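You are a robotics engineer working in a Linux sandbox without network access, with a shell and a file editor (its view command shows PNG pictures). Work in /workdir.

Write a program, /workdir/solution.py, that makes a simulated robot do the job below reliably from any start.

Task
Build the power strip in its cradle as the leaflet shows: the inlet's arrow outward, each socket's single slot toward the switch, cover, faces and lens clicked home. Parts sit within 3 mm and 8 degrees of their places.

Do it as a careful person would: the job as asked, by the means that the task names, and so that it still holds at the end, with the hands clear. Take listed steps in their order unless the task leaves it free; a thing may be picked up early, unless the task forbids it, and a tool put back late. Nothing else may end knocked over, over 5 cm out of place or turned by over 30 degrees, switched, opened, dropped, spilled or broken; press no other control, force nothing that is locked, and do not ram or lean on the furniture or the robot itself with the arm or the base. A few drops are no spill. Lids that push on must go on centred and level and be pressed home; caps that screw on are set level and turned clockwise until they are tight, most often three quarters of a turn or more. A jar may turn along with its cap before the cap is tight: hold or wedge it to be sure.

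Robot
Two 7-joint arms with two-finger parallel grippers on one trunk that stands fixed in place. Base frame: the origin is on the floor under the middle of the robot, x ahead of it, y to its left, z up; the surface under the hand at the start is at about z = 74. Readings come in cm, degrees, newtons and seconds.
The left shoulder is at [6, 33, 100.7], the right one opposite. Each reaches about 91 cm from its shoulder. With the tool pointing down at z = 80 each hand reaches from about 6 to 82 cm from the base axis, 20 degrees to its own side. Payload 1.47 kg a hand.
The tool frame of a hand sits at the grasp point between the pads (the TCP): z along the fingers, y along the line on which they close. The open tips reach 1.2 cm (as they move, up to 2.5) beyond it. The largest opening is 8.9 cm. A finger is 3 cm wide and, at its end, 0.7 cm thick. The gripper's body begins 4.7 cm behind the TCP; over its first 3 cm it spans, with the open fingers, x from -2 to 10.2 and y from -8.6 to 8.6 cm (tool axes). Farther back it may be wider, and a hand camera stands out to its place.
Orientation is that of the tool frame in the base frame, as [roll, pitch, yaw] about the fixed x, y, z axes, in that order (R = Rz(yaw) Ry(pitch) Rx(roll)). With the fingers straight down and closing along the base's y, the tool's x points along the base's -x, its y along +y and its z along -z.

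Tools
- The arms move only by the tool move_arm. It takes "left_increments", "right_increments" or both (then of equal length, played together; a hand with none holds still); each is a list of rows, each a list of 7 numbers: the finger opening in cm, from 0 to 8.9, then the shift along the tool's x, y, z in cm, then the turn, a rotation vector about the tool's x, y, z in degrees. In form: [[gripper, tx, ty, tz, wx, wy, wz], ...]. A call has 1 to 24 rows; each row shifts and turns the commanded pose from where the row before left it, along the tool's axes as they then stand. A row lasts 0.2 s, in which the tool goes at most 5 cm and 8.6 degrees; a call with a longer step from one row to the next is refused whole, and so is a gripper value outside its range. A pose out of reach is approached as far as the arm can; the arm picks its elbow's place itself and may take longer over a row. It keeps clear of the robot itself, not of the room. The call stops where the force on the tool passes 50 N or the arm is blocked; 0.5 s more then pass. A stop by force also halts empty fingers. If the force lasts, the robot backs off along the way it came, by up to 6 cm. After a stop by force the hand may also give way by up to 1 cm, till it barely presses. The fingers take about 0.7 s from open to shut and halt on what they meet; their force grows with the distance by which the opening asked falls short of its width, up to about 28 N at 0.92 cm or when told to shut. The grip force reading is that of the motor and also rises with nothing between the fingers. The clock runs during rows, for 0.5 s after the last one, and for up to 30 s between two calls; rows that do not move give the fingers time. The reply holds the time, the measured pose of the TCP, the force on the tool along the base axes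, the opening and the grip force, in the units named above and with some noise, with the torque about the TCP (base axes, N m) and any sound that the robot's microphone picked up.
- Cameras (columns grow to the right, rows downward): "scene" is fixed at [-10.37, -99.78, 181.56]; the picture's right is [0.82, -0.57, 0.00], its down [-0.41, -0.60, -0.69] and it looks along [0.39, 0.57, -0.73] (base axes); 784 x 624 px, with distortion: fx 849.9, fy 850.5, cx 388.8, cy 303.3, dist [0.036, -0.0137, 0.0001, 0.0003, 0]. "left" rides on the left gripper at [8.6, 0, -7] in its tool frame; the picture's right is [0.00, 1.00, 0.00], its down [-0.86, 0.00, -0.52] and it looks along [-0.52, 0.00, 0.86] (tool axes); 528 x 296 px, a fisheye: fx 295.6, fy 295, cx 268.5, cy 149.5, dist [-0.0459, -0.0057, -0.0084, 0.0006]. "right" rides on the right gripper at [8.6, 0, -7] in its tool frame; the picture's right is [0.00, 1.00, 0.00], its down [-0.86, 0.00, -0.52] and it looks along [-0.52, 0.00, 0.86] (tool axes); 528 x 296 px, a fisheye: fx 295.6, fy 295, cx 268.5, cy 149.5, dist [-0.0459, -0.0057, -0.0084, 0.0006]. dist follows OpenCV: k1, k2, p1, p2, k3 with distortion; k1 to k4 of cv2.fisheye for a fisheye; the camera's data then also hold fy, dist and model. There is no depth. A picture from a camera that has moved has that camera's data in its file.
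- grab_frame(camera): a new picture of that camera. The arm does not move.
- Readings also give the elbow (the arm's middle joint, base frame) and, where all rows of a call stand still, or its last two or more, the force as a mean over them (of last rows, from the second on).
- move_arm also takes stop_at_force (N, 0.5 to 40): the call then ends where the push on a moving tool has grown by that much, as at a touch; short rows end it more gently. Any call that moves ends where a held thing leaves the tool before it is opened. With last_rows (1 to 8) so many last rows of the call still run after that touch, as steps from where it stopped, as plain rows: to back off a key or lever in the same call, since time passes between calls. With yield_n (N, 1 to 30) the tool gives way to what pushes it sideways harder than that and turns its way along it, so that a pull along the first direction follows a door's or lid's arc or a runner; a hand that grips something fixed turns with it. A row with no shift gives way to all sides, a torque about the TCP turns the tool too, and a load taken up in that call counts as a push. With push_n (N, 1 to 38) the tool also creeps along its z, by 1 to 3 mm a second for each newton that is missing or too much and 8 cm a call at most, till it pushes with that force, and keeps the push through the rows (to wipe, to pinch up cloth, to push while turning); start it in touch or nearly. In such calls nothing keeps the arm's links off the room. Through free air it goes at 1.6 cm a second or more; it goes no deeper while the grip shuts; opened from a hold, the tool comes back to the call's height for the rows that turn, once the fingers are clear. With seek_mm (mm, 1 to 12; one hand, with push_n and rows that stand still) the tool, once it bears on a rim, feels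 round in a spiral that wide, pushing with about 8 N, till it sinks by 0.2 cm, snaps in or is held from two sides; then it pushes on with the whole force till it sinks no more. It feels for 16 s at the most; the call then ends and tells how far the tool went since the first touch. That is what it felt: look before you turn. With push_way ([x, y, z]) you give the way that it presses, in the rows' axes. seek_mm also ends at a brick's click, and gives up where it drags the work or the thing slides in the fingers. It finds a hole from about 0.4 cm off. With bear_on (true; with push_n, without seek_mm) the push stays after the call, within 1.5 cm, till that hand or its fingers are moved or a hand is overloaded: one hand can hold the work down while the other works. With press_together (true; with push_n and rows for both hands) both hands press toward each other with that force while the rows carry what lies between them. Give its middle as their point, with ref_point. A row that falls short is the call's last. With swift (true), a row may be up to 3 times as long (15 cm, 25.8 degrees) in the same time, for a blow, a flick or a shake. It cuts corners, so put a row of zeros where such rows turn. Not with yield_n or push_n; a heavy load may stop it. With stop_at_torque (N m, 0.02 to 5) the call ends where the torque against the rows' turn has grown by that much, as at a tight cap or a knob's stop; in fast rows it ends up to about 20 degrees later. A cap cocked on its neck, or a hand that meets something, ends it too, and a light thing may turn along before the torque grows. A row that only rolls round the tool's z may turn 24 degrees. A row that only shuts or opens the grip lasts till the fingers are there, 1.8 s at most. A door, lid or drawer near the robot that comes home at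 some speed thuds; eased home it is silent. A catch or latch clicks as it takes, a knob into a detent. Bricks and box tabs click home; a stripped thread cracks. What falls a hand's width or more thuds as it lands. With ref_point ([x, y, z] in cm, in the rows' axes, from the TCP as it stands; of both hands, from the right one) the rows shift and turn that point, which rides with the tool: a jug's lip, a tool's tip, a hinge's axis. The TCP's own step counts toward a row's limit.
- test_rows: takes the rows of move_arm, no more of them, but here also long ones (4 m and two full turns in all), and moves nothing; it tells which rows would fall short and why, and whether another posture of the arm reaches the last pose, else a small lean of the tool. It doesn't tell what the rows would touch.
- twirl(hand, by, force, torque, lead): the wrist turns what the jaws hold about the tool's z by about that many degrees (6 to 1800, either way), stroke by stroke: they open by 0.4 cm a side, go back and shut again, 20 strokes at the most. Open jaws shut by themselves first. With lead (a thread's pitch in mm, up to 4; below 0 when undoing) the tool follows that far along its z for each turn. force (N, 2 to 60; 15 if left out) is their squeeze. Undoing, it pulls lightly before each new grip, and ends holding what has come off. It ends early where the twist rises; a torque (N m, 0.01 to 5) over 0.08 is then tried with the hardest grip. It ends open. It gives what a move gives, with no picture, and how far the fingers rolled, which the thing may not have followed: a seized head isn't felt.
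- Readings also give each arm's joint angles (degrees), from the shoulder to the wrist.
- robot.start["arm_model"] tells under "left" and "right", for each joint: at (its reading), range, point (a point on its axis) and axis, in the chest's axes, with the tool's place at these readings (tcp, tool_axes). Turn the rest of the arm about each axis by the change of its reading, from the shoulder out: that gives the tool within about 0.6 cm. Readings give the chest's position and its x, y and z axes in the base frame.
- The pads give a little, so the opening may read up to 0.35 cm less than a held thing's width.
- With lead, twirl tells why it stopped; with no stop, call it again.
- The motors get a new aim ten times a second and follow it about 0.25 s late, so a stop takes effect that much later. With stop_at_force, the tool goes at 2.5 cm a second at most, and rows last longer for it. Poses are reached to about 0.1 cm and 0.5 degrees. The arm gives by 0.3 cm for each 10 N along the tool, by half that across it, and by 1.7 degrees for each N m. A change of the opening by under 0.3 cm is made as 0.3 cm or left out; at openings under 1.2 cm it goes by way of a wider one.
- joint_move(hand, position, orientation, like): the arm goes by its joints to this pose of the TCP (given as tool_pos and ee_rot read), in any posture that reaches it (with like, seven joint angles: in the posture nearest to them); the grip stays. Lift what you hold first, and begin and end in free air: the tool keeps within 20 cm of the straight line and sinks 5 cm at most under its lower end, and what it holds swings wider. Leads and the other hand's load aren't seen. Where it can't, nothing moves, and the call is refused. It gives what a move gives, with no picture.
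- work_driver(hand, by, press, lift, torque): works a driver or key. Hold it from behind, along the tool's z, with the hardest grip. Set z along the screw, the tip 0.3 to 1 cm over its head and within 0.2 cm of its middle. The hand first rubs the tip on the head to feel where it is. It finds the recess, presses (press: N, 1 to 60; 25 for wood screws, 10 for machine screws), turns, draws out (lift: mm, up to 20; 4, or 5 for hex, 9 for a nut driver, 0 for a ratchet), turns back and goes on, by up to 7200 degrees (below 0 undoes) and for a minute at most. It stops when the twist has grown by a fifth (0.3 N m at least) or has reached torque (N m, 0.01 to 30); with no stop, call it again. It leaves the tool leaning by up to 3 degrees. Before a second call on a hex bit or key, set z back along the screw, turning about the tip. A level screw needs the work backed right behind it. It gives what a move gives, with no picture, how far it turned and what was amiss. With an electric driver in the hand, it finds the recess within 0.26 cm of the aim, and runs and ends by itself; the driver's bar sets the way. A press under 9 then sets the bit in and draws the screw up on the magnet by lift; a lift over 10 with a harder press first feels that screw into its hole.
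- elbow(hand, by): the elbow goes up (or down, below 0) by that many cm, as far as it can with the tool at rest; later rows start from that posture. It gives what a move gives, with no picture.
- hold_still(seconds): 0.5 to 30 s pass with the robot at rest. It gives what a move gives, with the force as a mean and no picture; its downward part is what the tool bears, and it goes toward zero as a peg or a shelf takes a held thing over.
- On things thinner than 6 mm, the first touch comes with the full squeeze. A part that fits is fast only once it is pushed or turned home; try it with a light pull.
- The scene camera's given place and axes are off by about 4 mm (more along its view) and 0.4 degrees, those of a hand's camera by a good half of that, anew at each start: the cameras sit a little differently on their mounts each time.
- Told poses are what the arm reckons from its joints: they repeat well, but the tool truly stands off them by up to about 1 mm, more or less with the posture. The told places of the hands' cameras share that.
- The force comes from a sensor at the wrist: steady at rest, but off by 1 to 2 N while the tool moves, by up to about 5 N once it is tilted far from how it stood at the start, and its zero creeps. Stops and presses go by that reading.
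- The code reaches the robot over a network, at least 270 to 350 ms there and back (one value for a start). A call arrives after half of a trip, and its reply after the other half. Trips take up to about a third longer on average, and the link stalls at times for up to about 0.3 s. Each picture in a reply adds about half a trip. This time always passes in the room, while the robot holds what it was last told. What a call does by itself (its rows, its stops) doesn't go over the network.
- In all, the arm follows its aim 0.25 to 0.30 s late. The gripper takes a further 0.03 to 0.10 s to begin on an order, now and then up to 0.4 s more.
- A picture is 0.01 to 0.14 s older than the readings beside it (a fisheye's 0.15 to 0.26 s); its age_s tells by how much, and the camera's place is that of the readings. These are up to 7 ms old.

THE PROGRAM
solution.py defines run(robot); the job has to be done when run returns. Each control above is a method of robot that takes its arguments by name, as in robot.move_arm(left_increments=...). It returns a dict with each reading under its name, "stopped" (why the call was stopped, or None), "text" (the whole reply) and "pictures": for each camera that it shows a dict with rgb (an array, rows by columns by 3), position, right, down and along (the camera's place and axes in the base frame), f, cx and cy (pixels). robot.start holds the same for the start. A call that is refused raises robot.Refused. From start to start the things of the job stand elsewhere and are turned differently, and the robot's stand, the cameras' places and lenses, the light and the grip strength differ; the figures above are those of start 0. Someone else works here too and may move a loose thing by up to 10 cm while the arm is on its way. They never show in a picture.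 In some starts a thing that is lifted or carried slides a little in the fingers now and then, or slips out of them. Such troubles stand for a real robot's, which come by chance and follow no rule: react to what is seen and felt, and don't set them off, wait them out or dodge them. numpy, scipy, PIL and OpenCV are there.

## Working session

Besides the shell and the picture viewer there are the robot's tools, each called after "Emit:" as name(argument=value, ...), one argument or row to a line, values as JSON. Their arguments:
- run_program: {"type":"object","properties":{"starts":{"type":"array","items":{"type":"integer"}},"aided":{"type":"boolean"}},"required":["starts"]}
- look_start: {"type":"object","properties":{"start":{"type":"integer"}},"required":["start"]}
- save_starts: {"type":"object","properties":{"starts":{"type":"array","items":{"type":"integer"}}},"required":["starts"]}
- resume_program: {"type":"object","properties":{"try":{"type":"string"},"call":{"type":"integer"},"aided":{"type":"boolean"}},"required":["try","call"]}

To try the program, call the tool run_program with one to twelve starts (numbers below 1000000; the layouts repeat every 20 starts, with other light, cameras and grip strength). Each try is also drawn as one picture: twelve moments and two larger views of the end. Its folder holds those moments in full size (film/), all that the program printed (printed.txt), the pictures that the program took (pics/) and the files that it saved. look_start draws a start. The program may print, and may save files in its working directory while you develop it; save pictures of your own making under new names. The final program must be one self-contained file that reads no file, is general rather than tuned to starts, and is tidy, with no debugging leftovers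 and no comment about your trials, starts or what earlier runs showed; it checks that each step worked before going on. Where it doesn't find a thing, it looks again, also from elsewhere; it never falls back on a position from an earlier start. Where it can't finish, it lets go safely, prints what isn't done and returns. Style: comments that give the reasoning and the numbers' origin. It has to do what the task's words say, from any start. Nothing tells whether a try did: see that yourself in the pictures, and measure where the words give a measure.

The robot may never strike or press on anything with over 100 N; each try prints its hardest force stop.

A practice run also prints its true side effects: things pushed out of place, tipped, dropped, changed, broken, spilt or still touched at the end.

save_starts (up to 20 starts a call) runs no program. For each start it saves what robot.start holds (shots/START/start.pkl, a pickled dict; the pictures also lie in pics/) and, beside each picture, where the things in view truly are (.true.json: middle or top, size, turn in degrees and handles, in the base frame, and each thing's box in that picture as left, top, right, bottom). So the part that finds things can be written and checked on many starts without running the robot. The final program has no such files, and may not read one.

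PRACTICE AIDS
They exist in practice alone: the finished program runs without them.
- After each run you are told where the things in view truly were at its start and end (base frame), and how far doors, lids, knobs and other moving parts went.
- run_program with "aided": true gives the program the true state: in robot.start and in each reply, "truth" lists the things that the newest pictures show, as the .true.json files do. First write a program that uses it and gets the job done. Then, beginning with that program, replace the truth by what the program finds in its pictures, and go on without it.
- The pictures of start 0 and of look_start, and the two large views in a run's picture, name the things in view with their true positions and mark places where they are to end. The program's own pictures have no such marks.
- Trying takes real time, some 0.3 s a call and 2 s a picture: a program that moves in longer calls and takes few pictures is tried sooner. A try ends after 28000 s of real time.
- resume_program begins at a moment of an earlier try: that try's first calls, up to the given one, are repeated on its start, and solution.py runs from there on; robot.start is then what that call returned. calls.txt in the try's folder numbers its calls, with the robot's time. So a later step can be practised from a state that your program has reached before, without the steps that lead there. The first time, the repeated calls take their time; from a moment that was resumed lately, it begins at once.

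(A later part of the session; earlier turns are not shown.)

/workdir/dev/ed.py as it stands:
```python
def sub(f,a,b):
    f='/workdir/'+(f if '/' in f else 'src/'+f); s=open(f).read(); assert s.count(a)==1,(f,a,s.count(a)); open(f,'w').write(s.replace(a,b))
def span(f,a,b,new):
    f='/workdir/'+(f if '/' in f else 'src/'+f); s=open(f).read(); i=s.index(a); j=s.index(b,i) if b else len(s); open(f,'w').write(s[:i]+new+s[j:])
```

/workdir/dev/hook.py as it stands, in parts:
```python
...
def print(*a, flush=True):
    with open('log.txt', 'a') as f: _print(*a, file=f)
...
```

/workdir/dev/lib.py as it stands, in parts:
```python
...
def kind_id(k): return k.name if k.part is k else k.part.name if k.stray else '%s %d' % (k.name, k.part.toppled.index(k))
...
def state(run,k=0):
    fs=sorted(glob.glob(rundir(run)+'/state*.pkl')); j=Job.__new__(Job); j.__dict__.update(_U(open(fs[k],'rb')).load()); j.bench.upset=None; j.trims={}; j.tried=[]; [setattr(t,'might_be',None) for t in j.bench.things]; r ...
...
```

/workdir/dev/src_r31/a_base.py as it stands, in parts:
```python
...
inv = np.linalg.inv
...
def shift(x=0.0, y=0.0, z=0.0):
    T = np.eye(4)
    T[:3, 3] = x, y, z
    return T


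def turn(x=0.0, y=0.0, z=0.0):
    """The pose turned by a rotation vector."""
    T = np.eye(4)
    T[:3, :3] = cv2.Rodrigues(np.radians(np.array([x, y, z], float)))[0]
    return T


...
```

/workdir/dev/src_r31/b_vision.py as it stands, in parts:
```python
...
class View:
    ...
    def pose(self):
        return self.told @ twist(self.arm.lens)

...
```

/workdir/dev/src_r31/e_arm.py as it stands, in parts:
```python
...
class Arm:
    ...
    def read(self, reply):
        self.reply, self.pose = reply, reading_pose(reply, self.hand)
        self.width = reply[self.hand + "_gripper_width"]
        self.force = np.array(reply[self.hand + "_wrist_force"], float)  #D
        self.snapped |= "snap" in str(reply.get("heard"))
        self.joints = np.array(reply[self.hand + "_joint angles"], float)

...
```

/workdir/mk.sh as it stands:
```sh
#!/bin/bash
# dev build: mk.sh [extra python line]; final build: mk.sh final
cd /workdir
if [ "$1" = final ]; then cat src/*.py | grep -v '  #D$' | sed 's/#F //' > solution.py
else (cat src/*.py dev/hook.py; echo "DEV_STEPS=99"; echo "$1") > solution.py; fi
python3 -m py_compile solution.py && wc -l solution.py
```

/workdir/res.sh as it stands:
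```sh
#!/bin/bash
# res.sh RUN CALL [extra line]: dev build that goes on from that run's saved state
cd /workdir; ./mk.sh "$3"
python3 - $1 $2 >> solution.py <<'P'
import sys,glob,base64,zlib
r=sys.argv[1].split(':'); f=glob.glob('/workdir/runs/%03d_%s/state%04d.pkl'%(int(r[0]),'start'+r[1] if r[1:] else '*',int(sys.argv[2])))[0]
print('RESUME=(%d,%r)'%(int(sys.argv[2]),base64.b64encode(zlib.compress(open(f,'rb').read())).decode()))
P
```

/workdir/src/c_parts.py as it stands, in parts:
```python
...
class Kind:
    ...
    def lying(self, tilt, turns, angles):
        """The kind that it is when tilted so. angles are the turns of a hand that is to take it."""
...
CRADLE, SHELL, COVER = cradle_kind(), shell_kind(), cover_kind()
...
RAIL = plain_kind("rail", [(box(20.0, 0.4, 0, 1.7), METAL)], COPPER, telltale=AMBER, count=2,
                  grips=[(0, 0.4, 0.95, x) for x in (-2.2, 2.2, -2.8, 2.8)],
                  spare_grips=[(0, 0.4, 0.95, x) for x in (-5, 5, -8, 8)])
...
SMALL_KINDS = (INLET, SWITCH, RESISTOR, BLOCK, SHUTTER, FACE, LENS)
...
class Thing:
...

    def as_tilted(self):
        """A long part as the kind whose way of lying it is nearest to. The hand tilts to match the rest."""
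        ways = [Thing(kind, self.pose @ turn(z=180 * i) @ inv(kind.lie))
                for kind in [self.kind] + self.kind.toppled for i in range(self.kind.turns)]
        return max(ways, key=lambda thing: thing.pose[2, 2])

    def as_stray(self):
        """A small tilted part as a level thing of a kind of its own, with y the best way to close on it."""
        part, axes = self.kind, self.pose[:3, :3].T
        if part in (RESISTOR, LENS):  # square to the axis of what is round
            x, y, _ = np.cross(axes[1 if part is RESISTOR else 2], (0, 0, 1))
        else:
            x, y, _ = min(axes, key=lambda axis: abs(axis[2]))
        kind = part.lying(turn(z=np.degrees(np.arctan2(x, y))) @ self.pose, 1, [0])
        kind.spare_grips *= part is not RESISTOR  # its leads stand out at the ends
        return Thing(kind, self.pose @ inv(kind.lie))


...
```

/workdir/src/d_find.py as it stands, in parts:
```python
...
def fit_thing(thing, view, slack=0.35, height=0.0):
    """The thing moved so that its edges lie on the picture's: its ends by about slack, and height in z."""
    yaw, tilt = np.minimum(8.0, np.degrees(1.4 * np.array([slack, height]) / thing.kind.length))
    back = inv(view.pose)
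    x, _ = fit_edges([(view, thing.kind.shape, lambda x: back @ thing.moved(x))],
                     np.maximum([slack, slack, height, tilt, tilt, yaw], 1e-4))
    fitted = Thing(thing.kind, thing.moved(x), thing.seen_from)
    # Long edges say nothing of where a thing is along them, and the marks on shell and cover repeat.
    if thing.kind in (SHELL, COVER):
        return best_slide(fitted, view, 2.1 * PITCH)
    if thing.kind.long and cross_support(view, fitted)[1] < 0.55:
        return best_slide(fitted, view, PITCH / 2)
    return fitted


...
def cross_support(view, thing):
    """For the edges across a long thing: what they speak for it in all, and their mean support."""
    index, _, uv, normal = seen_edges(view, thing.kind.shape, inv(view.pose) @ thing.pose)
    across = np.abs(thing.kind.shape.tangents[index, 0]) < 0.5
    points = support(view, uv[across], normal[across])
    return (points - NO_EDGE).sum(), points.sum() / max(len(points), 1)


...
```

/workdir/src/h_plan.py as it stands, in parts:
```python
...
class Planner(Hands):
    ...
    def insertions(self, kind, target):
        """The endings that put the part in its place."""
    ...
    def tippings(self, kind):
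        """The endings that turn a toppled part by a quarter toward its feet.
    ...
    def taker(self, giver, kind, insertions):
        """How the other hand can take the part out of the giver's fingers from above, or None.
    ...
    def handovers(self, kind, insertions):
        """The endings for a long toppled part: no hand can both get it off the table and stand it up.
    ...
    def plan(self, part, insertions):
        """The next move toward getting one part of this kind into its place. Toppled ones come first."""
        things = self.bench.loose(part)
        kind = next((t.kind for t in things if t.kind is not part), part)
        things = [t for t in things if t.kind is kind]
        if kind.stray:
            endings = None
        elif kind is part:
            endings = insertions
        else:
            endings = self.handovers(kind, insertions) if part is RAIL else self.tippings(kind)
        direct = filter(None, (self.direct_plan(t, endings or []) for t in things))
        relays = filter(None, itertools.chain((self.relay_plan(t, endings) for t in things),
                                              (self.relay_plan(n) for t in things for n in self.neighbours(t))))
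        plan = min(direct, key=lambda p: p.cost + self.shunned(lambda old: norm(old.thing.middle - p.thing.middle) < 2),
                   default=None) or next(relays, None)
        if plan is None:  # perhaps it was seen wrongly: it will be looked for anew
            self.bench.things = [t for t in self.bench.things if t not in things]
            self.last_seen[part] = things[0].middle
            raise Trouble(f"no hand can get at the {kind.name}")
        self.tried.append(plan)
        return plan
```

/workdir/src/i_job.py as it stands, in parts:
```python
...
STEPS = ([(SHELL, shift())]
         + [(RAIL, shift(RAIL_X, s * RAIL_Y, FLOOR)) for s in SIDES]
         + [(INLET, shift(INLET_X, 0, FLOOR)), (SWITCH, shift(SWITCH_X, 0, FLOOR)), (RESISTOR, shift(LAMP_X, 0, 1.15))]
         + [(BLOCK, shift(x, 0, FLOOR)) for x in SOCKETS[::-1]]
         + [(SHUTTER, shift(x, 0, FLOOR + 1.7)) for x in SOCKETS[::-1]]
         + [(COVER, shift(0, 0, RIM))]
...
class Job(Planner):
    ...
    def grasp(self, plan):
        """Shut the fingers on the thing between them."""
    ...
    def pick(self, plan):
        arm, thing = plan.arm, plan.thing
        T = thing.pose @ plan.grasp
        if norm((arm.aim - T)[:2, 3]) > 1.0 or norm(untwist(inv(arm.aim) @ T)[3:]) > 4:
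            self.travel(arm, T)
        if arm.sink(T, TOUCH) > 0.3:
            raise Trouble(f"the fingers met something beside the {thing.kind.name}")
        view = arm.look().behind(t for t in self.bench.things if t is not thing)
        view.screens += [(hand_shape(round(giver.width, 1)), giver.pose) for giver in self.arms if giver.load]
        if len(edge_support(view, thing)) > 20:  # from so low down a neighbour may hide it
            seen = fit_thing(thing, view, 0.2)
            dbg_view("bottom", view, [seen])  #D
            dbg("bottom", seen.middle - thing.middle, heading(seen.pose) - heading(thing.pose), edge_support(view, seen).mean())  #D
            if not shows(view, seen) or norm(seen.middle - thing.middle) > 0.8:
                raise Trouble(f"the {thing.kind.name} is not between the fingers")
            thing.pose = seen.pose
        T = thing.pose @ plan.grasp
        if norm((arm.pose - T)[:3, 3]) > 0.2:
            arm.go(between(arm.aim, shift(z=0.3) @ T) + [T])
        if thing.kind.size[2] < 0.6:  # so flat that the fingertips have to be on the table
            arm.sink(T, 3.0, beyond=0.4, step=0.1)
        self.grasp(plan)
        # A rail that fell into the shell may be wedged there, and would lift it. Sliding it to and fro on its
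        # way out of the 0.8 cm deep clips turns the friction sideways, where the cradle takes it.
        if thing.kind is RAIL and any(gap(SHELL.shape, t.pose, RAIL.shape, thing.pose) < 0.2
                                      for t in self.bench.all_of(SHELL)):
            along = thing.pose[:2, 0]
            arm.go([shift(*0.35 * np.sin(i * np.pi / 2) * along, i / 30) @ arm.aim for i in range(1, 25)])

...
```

View /tmp/a.png

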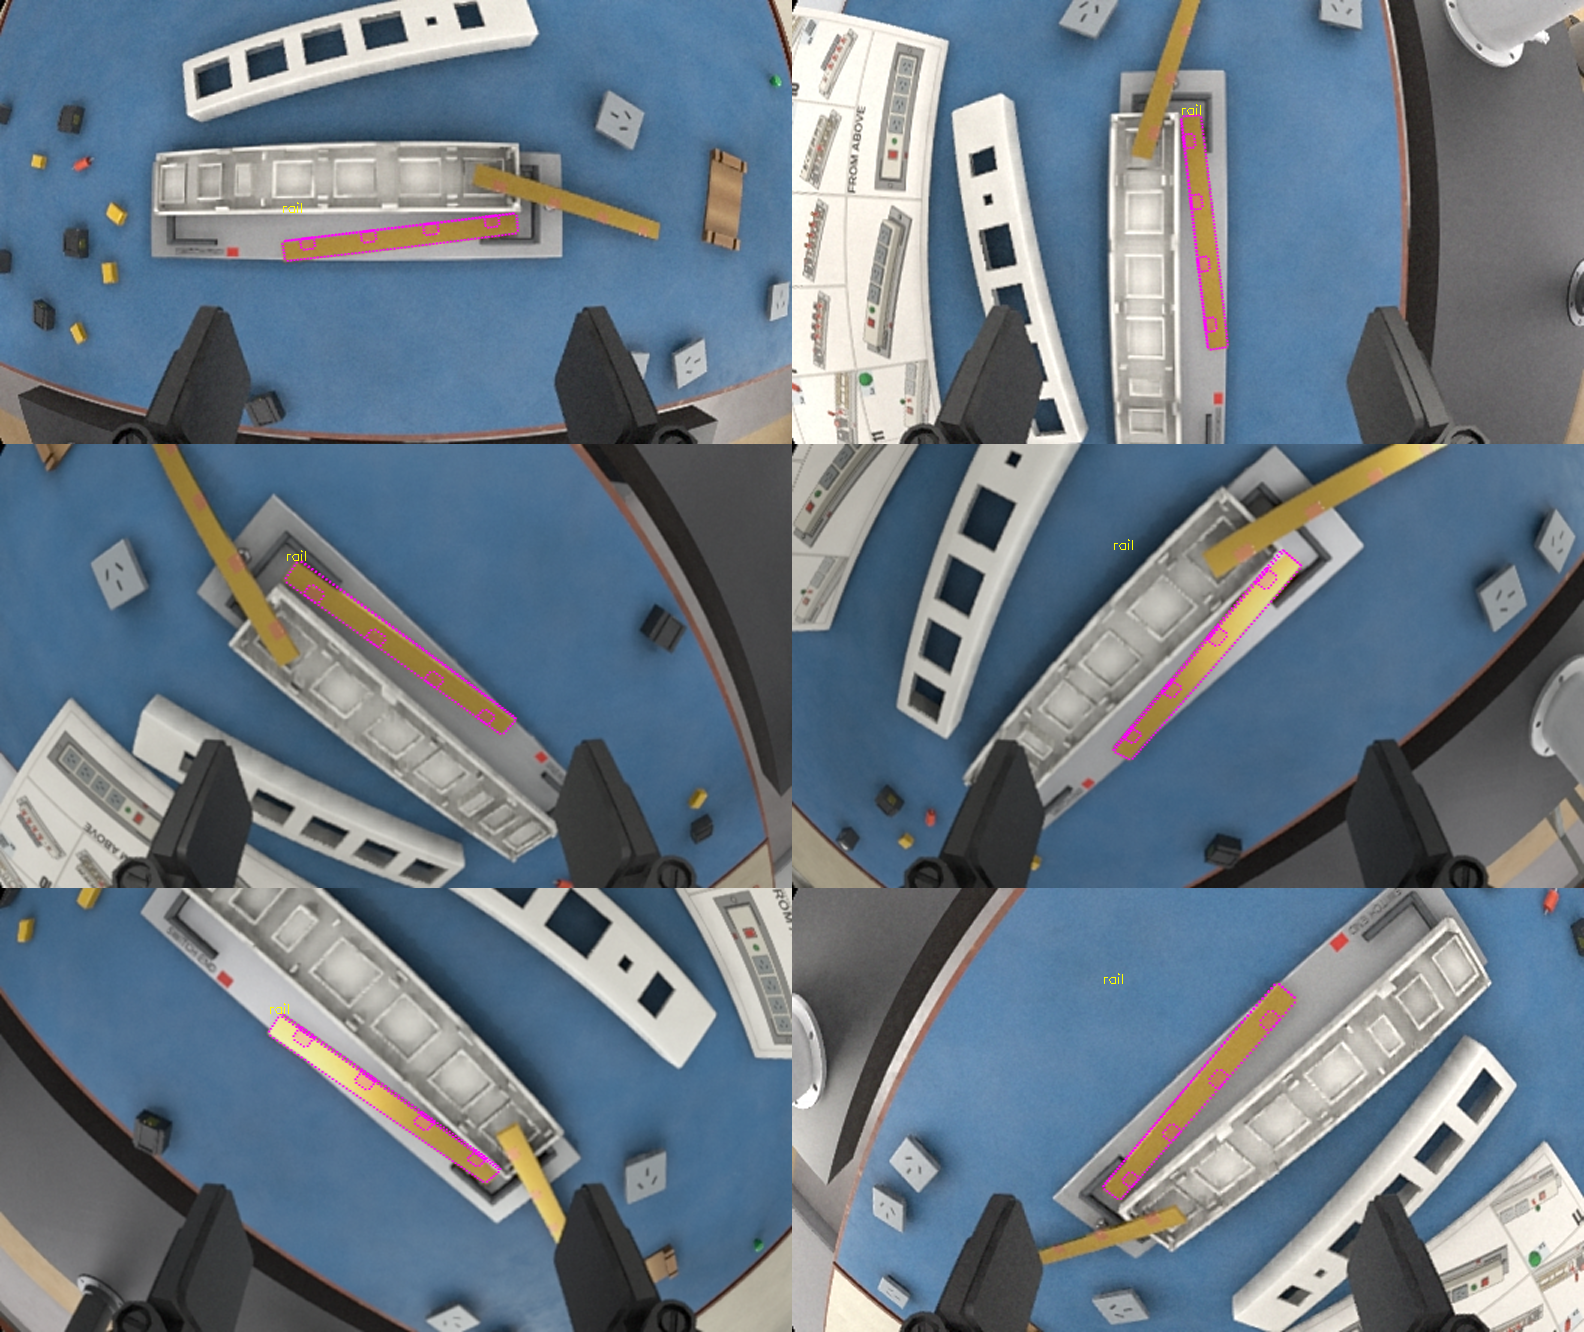

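```bash
cd /workdir; cat > /tmp/e4.py <<'EOF'
exec(open('/workdir/dev/ed.py').read())
span('c_parts.py','    def as_tilted(self):','    def as_stray','''    def as_tilted(self):
        """A long part as the kind whose way of lying it is nearest to. The hand tilts to match the rest.

        It does not roll for a thin rail, since one finger would be on the table before the other got there.
        """
        ways = [Thing(kind, self.pose @ turn(z=180 * i) @ inv(kind.lie))
                for kind in [self.kind] + self.kind.toppled for i in range(self.kind.turns)]
        best = max(ways, key=lambda thing: thing.pose[2, 2])
        roll = np.degrees(np.arcsin(best.pose[2, 1])) * (self.kind is RAIL)
        kind = best.kind if abs(roll) < 12 else RAIL.lying(turn(x=roll) @ best.kind.lie, 1, [0])
        return Thing(kind, best.pose @ shift(*best.kind.middle) @ turn(x=-roll) @ shift(*-kind.middle))

''')
sub('i_job.py','''        if thing.kind.size[2] < 0.6:  # so flat that the fingertips have to be on the table''','''        if thing.kind.long and thing.kind.size[2] < 1.6:  # a fallen rail: the fingertips have to be on the table''')
EOF
python3 /tmp/e4.py; ./res.sh 32:8 300 'DEV_STEPS=15; DEV_DROP=lambda rng,step,seed: int(rng.integers(0,4)) if step in (0,1,2,14) else None'
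```

```text
2438 solution.py
```

Emit:
resume_program(
  try="032_start8",
  call=300,
  aided=true,
)

```text
start 8: the program ran to its end; ended at 1406 s after 227 calls; force stops 0; side effects: none; picture: runs/034_start8/film.png
truly, at the start (base frame, cm): lower shell middle [29.0, -9.6, 74.9], turned -92.0 degrees; contact rail middle [35.2, -46.6, 75.2], turned -1.0 degrees; contact rail middle [35.2, -50.4, 75.2], turned -1.0 degrees; mains inlet middle [65.5, 9.1, 75.5], turned -160.0 degrees; rocker switch middle [35.3, -10.3, 76.2], turned 77.0 degrees; sleeved resistor middle [25.3, 9.4, 74.5], turned -120.0 degrees; contact block middle [53.4, 41.6, 75.0], turned -7.0 degrees; safety shutter middle [50.6, 16.9, 74.6], turned -174.0 degrees; contact block middle [65.6, 26.3, 75.0], turned 0.0 degrees; safety shutter middle [57.7, 17.1, 74.6], turned 96.0 degrees; contact block middle [56.6, 29.7, 75.0], turned -125.0 degrees; safety shutter middle [36.0, 27.9, 74.6], turned 31.0 degrees; contact block middle [71.1, 15.1, 75.0], turned -38.0 degrees; safety shutter middle [52.3, 7.7, 74.6], turned 39.0 degrees; strip cover middle [54.0, -11.9, 75.5], turned -93.0 degrees; socket face middle [33.4, -34.2, 74.7], turned -133.0 degrees
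truly, at the end (base frame, cm): lower shell middle [41.8, -8.4, 75.7], turned -90.0 degrees; contact rail middle [43.7, -13.5, 75.9], turned -90.0 degrees; contact rail middle [39.9, -13.5, 75.9], turned -90.0 degrees; mains inlet middle [41.9, 4.7, 76.8], turned -106.0 degrees; rocker switch middle [41.8, 1.5, 77.4], turned 90.0 degrees; sleeved resistor middle [41.8, -1.7, 76.4], turned -90.0 degrees; contact block middle [41.8, -16.3, 76.1], turned 90.0 degrees; safety shutter middle [41.8, -16.3, 77.5], turned -90.0 degrees; contact block middle [41.8, -21.5, 76.1], turned 90.0 degrees; safety shutter middle [41.8, -11.1, 77.5], turned 90.0 degrees; contact block middle [41.8, -11.1, 76.1], turned -90.0 degrees; safety shutter middle [41.8, -21.5, 77.5], turned 90.0 degrees; contact block middle [41.8, -5.9, 76.1], turned -90.0 degrees; safety shutter middle [41.7, -5.9, 77.5], turned 90.0 degrees; strip cover middle [51.8, -18.6, 76.4], turned -118.0 degrees; socket face middle [33.4, -34.2, 74.7], turned -133.0 degrees
real 1273 cpu 304 steps 14 []
```

```bash
cd /workdir; cat > dev/lg.sh <<'EOF'
#!/bin/bash
# lg.sh RUN START [from line] [n]
grep -v "^    \.\|elbow\|^Trying again\|  thing \|calibrated\|stand \[\|swing\|^Looking" /workdir/runs/$(printf %03d $1)_start$2/log.txt | sed 's/np.float64//g; s/array//; s/\(\.[0-9][0-9]\)[0-9]*/\1/g; s/  */ /g' | cut -c1-150 | tail -n +${3:-1} | head -${4:-70}
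EOF
chmod +x dev/lg.sh; dev/lg.sh 34 8 1 90
```

```text
[300] STATE step 14 time 657.4
[300] PLAN cover insert left [ 54.03 -11.87 75.56] yaw -92.74 lean -0.0 5.6 7.4 [41.81 -8.39 75.86]
[302] close cover [ 54.02 -11.82 75.56] -92.8 0.95
[304] bottom [-0.01 -0.02 -0. ] 0.13 0.72
[305] held 5.6 [-0.04 -0.07 0.02 -0.1 -0. -0.23]
[307] DROPPED cover 2 [41.91 -8.36 81.01]
[307] TROUBLE the cover slipped out of the fingers over its seat
[310] strip [ 0.02 -0.04 0.01] 0.94
[310] after [-5.71 0.55 0.39 0.52 -0.18 0.13] 5.77 0.67
[310] TROUBLE the cover is not home 
[333] stray (([55.15, -9.14, 75.71]), (178.66), (1200.95), [(0.67)])
[333] PLAN toppled cover tip right [55.19 -9.14 75.56] yaw 94.07 lean -25.0 5.6 7.4 [45.53 15.79 90. ]
[336] close toppled cover [55.18 -9.25 75.56] 93.98 0.55
[338] bottom [-0.03 -0.04 -0. ] -0.11 0.53
[339] held 5.6 [ 0.1 -0.02 -0.09 0.27 -0.1 -0.07]
[343] set down toppled cover 0.1 [0.1 0.1 0.5]
[368] stray (([55.35, 1.32, 75.62]), (179.05), (1091.59), [(0.66)])
[368] PLAN toppled cover tip right [55.38 1.32 75.56] yaw -78.93 lean -25.0 5.6 7.4 [45.53 15.79 90. ]
[373] close toppled cover [55.33 1.25 75.56] -78.91 0.78
[375] bottom [-0.05 0.13 -0. ] 0.23 0.54
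[377] held 5.6 [-0.02 0. -0. 0.08 0. 0.17]
[381] set down toppled cover 0.11 [-0.4 -0.4 0.6]
[406] stray (([50.68, -2.06, 76. ]), (171.98), (1050.24), [(0.68)])
[406] PLAN toppled cover tip right [50.68 -2.06 76. ] yaw -82.36 lean -25.0 5.6 7.82 [45.26 19.1 90. ]
[411] close toppled cover [50.62 -2.12 76. ] -82.27 0.58
[413] bottom [ 0.16 -0.63 0. ] -0.11 0.53
[415] held 5.6 [ 0.03 -0.03 -0.03 -0.18 -0.1 -0.23]
[418] TROUBLE the toppled cover slipped out of the fingers 
[444] stray (([64.86, 18.24, 75.59]), (179.04), (1039.89), [(0.72)])
[444] PLAN toppled cover tip left [64.87 18.21 75.56] yaw 177.11 lean -25.0 5.6 7.4 [55.82 -5.54 90. ]
[447] close toppled cover [66.51 18.17 75.56] 177.13 0.7
[450] bottom [-1.4 0.01 0. ] 0.04 0.51
[450] TROUBLE the toppled cover is not between the fingers 
[451] PLAN toppled cover tip left [66.51 18.17 75.56] yaw 177.13 lean -25.0 5.6 7.4 [55.82 -5.54 90. ]
[454] close toppled cover [66.84 18.22 75.56] 177.26 0.68
[456] bottom [-1.8 -0.02 -0. ] -0.14 0.62
[456] TROUBLE the toppled cover is not between the fingers 
[457] PLAN toppled cover tip left [66.84 18.22 75.56] yaw 177.26 lean -25.0 5.6 7.4 [55.82 -5.54 90. ]
[460] close toppled cover [67.67 18.1 75.56] 177.09 0.7
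[462] bottom [-2.56 0.12 0. ] 0.11 0.52
[462] TROUBLE the toppled cover is not between the fingers 
[463] PLAN toppled cover tip left [67.67 18.1 75.56] yaw 177.09 lean -25.0 5.6 7.4 [55.82 -5.54 90. ]
[466] close toppled cover [66.99 18.1 75.56] 177.03 0.73
[468] bottom [-1.93 0.13 -0. ] 0.15 0.66
[468] TROUBLE the toppled cover is not between the fingers 
[469] PLAN toppled cover tip left [66.99 18.1 75.56] yaw 177.03 lean -25.0 5.6 7.4 [55.82 -5.54 90. ]
[472] close toppled cover [66.66 18.16 75.56] 177.13 0.69
[474] bottom [-1.58 0.03 0. ] -0.28 0.5
[474] TROUBLE the toppled cover is not between the fingers 
[475] PLAN toppled cover tip left [66.66 18.16 75.56] yaw 177.13 lean -25.0 5.6 7.4 [55.82 -5.54 90. ]
[478] close toppled cover [64.9 18.25 75.56] 177.2 0.74
[481] bottom [ 0.11 -0.01 -0. ] 0.02 0.5
[482] held 5.6 [ 0.08 0.06 -0.08 -0.23 -0. -0.29]
[486] set down toppled cover 0.18 [-0.5 -0.4 0.1]
[517] stray (([ 51.8 , -18.63, 76.38]), (174.36), (1125.33), [(0.70)])
[517] PLAN toppled cover tip right [ 51.8 -18.63 76.38] yaw 61.82 lean -25.0 5.6 7.68 [60.88 2.72 90. ]
[520] close toppled cover [ 50.76 -20.56 76.45] 61.73 0.61
[523] bottom [ 0.83 1.72 -0.07] -0.13 0.51
[523] TROUBLE the toppled cover is not between the fingers 
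[524] Traceback (most recent call last):
 File "solution.py", line 2234, in run
 action()
 ~~~~~~^^
 File "solution.py", line 2221, in build
 self.attempt(self.fit_part, *STEPS[self.done])
 ~~~~~~~~~~~~^^^^^^^^^^^^^^^^^^^^^^^^^^^^^^^^^^
 File "solution.py", line 2207, in attempt
 raise Trouble(trouble) from None
<run_path>.Trouble: the toppled cover is not between the fingers

Stopped: the toppled cover is not between the fingers
Not done: cover (1), socket face (4), lens (1)
```

```bash
cd /workdir; cat > /tmp/e5.py <<'EOF'
exec(open('/workdir/dev/ed.py').read())
sub('h_plan.py','self.handovers(kind, insertions) if part is RAIL else','self.handovers(kind, insertions) if part.long else')
sub('d_find.py','''    if thing.kind.long and cross_support(view, fitted)[1] < 0.55:''','''    if thing.kind.long and thing.kind not in COVER.toppled and cross_support(view, fitted)[1] < 0.55:''')
EOF
python3 /tmp/e5.py; cat > /tmp/t1.py <<'EOF'
exec(open('/workdir/dev/lib.py').read())
import time
j=state((32,8),-2); j.arms[0].load=None
ins=j.insertions(COVER,j.strip@STEPS[14][1])
for k in COVER.toppled+RAIL.toppled:
    t=time.time(); I=ins if k.part is COVER else j.insertions(RAIL,j.strip@STEPS[1][1]@shift(z=5))
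    H=j.handovers(k,I); print(kind_id(k),[(h.arm.hand,h.goal[:3,3],kind_id(j.taker(h,k,I).thing.kind),j.taker(h,k,I).grasp[:3,3],j.taker(h,k,I).action) for h in H],round(time.time()-t,1))
for p in SMALL_KINDS:
    print(p.name,[len(j.tippings(k)) for k in p.toppled])
EOF
python3 /tmp/t1.py; ./res.sh 32:8 300 'DEV_STEPS=15; DEV_DROP=lambda rng,step,seed: int(rng.integers(0,4)) if step in (0,1,2,14) else None'
```

```text
toppled cover 0 [('right', array([32.  , 10.11, 90.01]), 'cover', array([-0.  ,  0.  ,  3.42]), 'set down'), ('left', array([32.  , -2.11, 90.01]), 'cover', array([-0.  ,  0.  ,  3.42]), 'set down')] 0.2
toppled cover 1 [('right', array([32.  , 10.11, 90.01]), 'cover', array([-0.  ,  0.  ,  3.42]), 'set down'), ('left', array([32.  , -2.11, 90.01]), 'cover', array([-0.  ,  0.  ,  3.42]), 'set down')] 0.1
toppled cover 2 [('right', array([32.  ,  7.32, 90.01]), 'toppled cover 0', array([-0.  ,  0.  ,  6.11]), 'set down'), ('left', array([32.  ,  0.68, 90.01]), 'toppled cover 0', array([-0.  ,  0.  ,  6.11]), 'set down')] 0.1
toppled rail 0 [('right', array([32.  ,  6.64, 90.01]), 'rail', array([-2.2 ,  0.  ,  3.44]), 'insert'), ('left', array([32.  ,  1.36, 90.01]), 'rail', array([-2.2 ,  0.  ,  3.44]), 'insert')] 0.9
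toppled rail 1 [('right', array([32.  ,  6.74, 90.01]), 'toppled rail 0', array([-0.  ,  0.  ,  2.64]), 'set down'), ('left', array([32.  ,  1.26, 90.01]), 'toppled rail 0', array([-0.  ,  0.  ,  2.64]), 'set down')] 0.8
inlet [2, 2, 2, 2, 8]
switch [2, 2, 8]
resistor []
contact block [2, 2, 8]
shutter [2, 2, 8]
socket face [2, 2, 2, 2, 8]
lens [2, 8]
2438 solution.py
```

Emit:
resume_program(
  try="032_start8",
  call=300,
  aided=true,
)

```text
start 8: the program ran to its end; ended at 1058 s after 129 calls; force stops 0; side effects: none; picture: runs/035_start8/film.png
truly, at the start (base frame, cm): lower shell middle [29.0, -9.6, 74.9], turned -92.0 degrees; contact rail middle [35.2, -46.6, 75.2], turned -1.0 degrees; contact rail middle [35.2, -50.4, 75.2], turned -1.0 degrees; mains inlet middle [65.5, 9.1, 75.5], turned -160.0 degrees; rocker switch middle [35.3, -10.3, 76.2], turned 77.0 degrees; sleeved resistor middle [25.3, 9.4, 74.5], turned -120.0 degrees; contact block middle [53.4, 41.6, 75.0], turned -7.0 degrees; safety shutter middle [50.6, 16.9, 74.6], turned -174.0 degrees; contact block middle [65.6, 26.3, 75.0], turned 0.0 degrees; safety shutter middle [57.7, 17.1, 74.6], turned 96.0 degrees; contact block middle [56.6, 29.7, 75.0], turned -125.0 degrees; safety shutter middle [36.0, 27.9, 74.6], turned 31.0 degrees; contact block middle [71.1, 15.1, 75.0], turned -38.0 degrees; safety shutter middle [52.3, 7.7, 74.6], turned 39.0 degrees; strip cover middle [54.0, -11.9, 75.5], turned -93.0 degrees; socket face middle [33.4, -34.2, 74.7], turned -133.0 degrees
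truly, at the end (base frame, cm): lower shell middle [41.8, -8.4, 75.7], turned -90.0 degrees; contact rail middle [43.7, -13.4, 75.9], turned -90.0 degrees; contact rail middle [39.9, -13.4, 75.9], turned -90.0 degrees; mains inlet middle [41.8, 5.8, 76.6], turned -90.0 degrees; rocker switch middle [41.9, 1.8, 77.3], turned 90.0 degrees; sleeved resistor middle [41.8, -1.6, 76.4], turned -90.0 degrees; contact block middle [41.8, -16.2, 76.1], turned 90.0 degrees; safety shutter middle [41.8, -16.2, 77.5], turned -90.0 degrees; contact block middle [41.8, -21.4, 76.1], turned 90.0 degrees; safety shutter middle [41.8, -11.0, 77.5], turned 90.0 degrees; contact block middle [41.8, -11.0, 76.1], turned -90.0 degrees; safety shutter middle [41.7, -21.3, 77.5], turned 90.0 degrees; contact block middle [41.8, -5.8, 76.1], turned -90.0 degrees; safety shutter middle [41.8, -5.8, 77.5], turned 90.0 degrees; strip cover middle [41.8, -8.4, 77.5], turned -90.0 degrees; socket face middle [33.4, -34.2, 74.7], turned -133.0 degrees
real 419 cpu 132 steps 15 []
```

```bash
cd /workdir; dev/lg.sh 35 8 6 70
```

```text
[307] DROPPED cover 2 [41.81 -8.37 80.96]
[307] TROUBLE the cover slipped out of the fingers over its seat
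[310] strip [ 0.03 -0.04 0.01] 0.93
[310] after [-4.35 -0.62 0.23 0.64 -0.55 0.12] 4.45 0.69
[310] TROUBLE the cover is not home 
[333] stray (([54.79, -9.15, 75.69]), (178.53), (1223.02), [(0.69)])
[333] PLAN toppled cover hand over right [54.83 -9.15 75.56] yaw -86.78 lean -0.0 5.6 7.4 [32. 3.32 90.01]
[335] close toppled cover [54.77 -9.15 75.56] -86.82 0.68
[337] bottom [ 0.02 0. -0. ] -0.08 0.47
[338] held 5.6 [ 0.11 0.09 0.07 -0.1 -0. -0.11]
[345] bottom [ 0. 0.06 -0. ] 0.01 0.72
[347] held 3.04 [-0.03 0.02 -0.01 -0.3 -0. -0.01]
[353] set down toppled cover 0.05 [-0.3 -0.2 0.3]
[375] stray (([32.19, -0.12, 76.87]), (90.28), (1263.69), [(0.75)])
[375] PLAN toppled cover hand over right [32.2 -0.13 76.81] yaw -90.18 lean -0.0 3.1 4.9 [44. 22.11 90.01]
[377] close toppled cover [32.15 -0.13 76.81] -90.2 0.97
[379] bottom [ 0.02 0. -0. ] -0.02 0.9
[380] held 3.04 [ 0.01 0.1 0.07 -0.2 -0.3 0.32]
[386] bottom [ 0.08 -0.07 -0. ] -0.16 0.69
[387] held 5.6 [0.03 0.03 0.12 0.1 0.2 0.36]
[393] set down cover 0.05 [-0.9 0. 0.8]
[412] stray (([43.91, 20. , 75.59]), (0.61), (1872.16), [(0.86)])
[412] PLAN cover insert left [43.92 19.99 75.56] yaw -179.61 lean -0.0 5.6 7.4 [41.81 -8.39 75.86]
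[414] close cover [43.89 20. 75.56] -179.61 0.96
[416] bottom [ 0.03 -0.01 -0. ] -0.04 0.82
[417] held 5.6 [ 0.04 0.08 -0.03 0.1 0.3 0.34]
[421] load [-0.03 0.02 -0. 0.02 -0.11 0.27 0. ] 0.68 [-0.04 0.03 -0. 0.03 -0.19 0.26 0. ] 0.69 across -0.03
[421] strip [0. 0. 0.] 0.0
[422] touch cover [ 0.03 -0.05 0.17] [-0.11 -0.08 0.12] [-0.4 0.2 0.4]
[423] pressed cover [ 0.03 0. -0.02] [-0.21 0.12 -0.08] [-1.1 1.3 0.6]
[423] seated cover left [-0.05 0.06 0.02 0.12 -0.21 0.08] [0. 0.] 0.27
[427] strip [0.03 0. 0.02] 0.94
[427] after [ 0.03 -0.01 0.03 -0.11 -0.2 0.06] 0.1 0.93
[427] STATE step 15 time 1049.2
Not done: socket face (4), lens (1)
```

```bash
cd /workdir; ./mk.sh 'DEV_STEPS=15; DEV_DROP=lambda rng,step,seed: int(rng.integers(0,5)) if step in (0,1,2,14) else None'
```

```text
2438 solution.py
```

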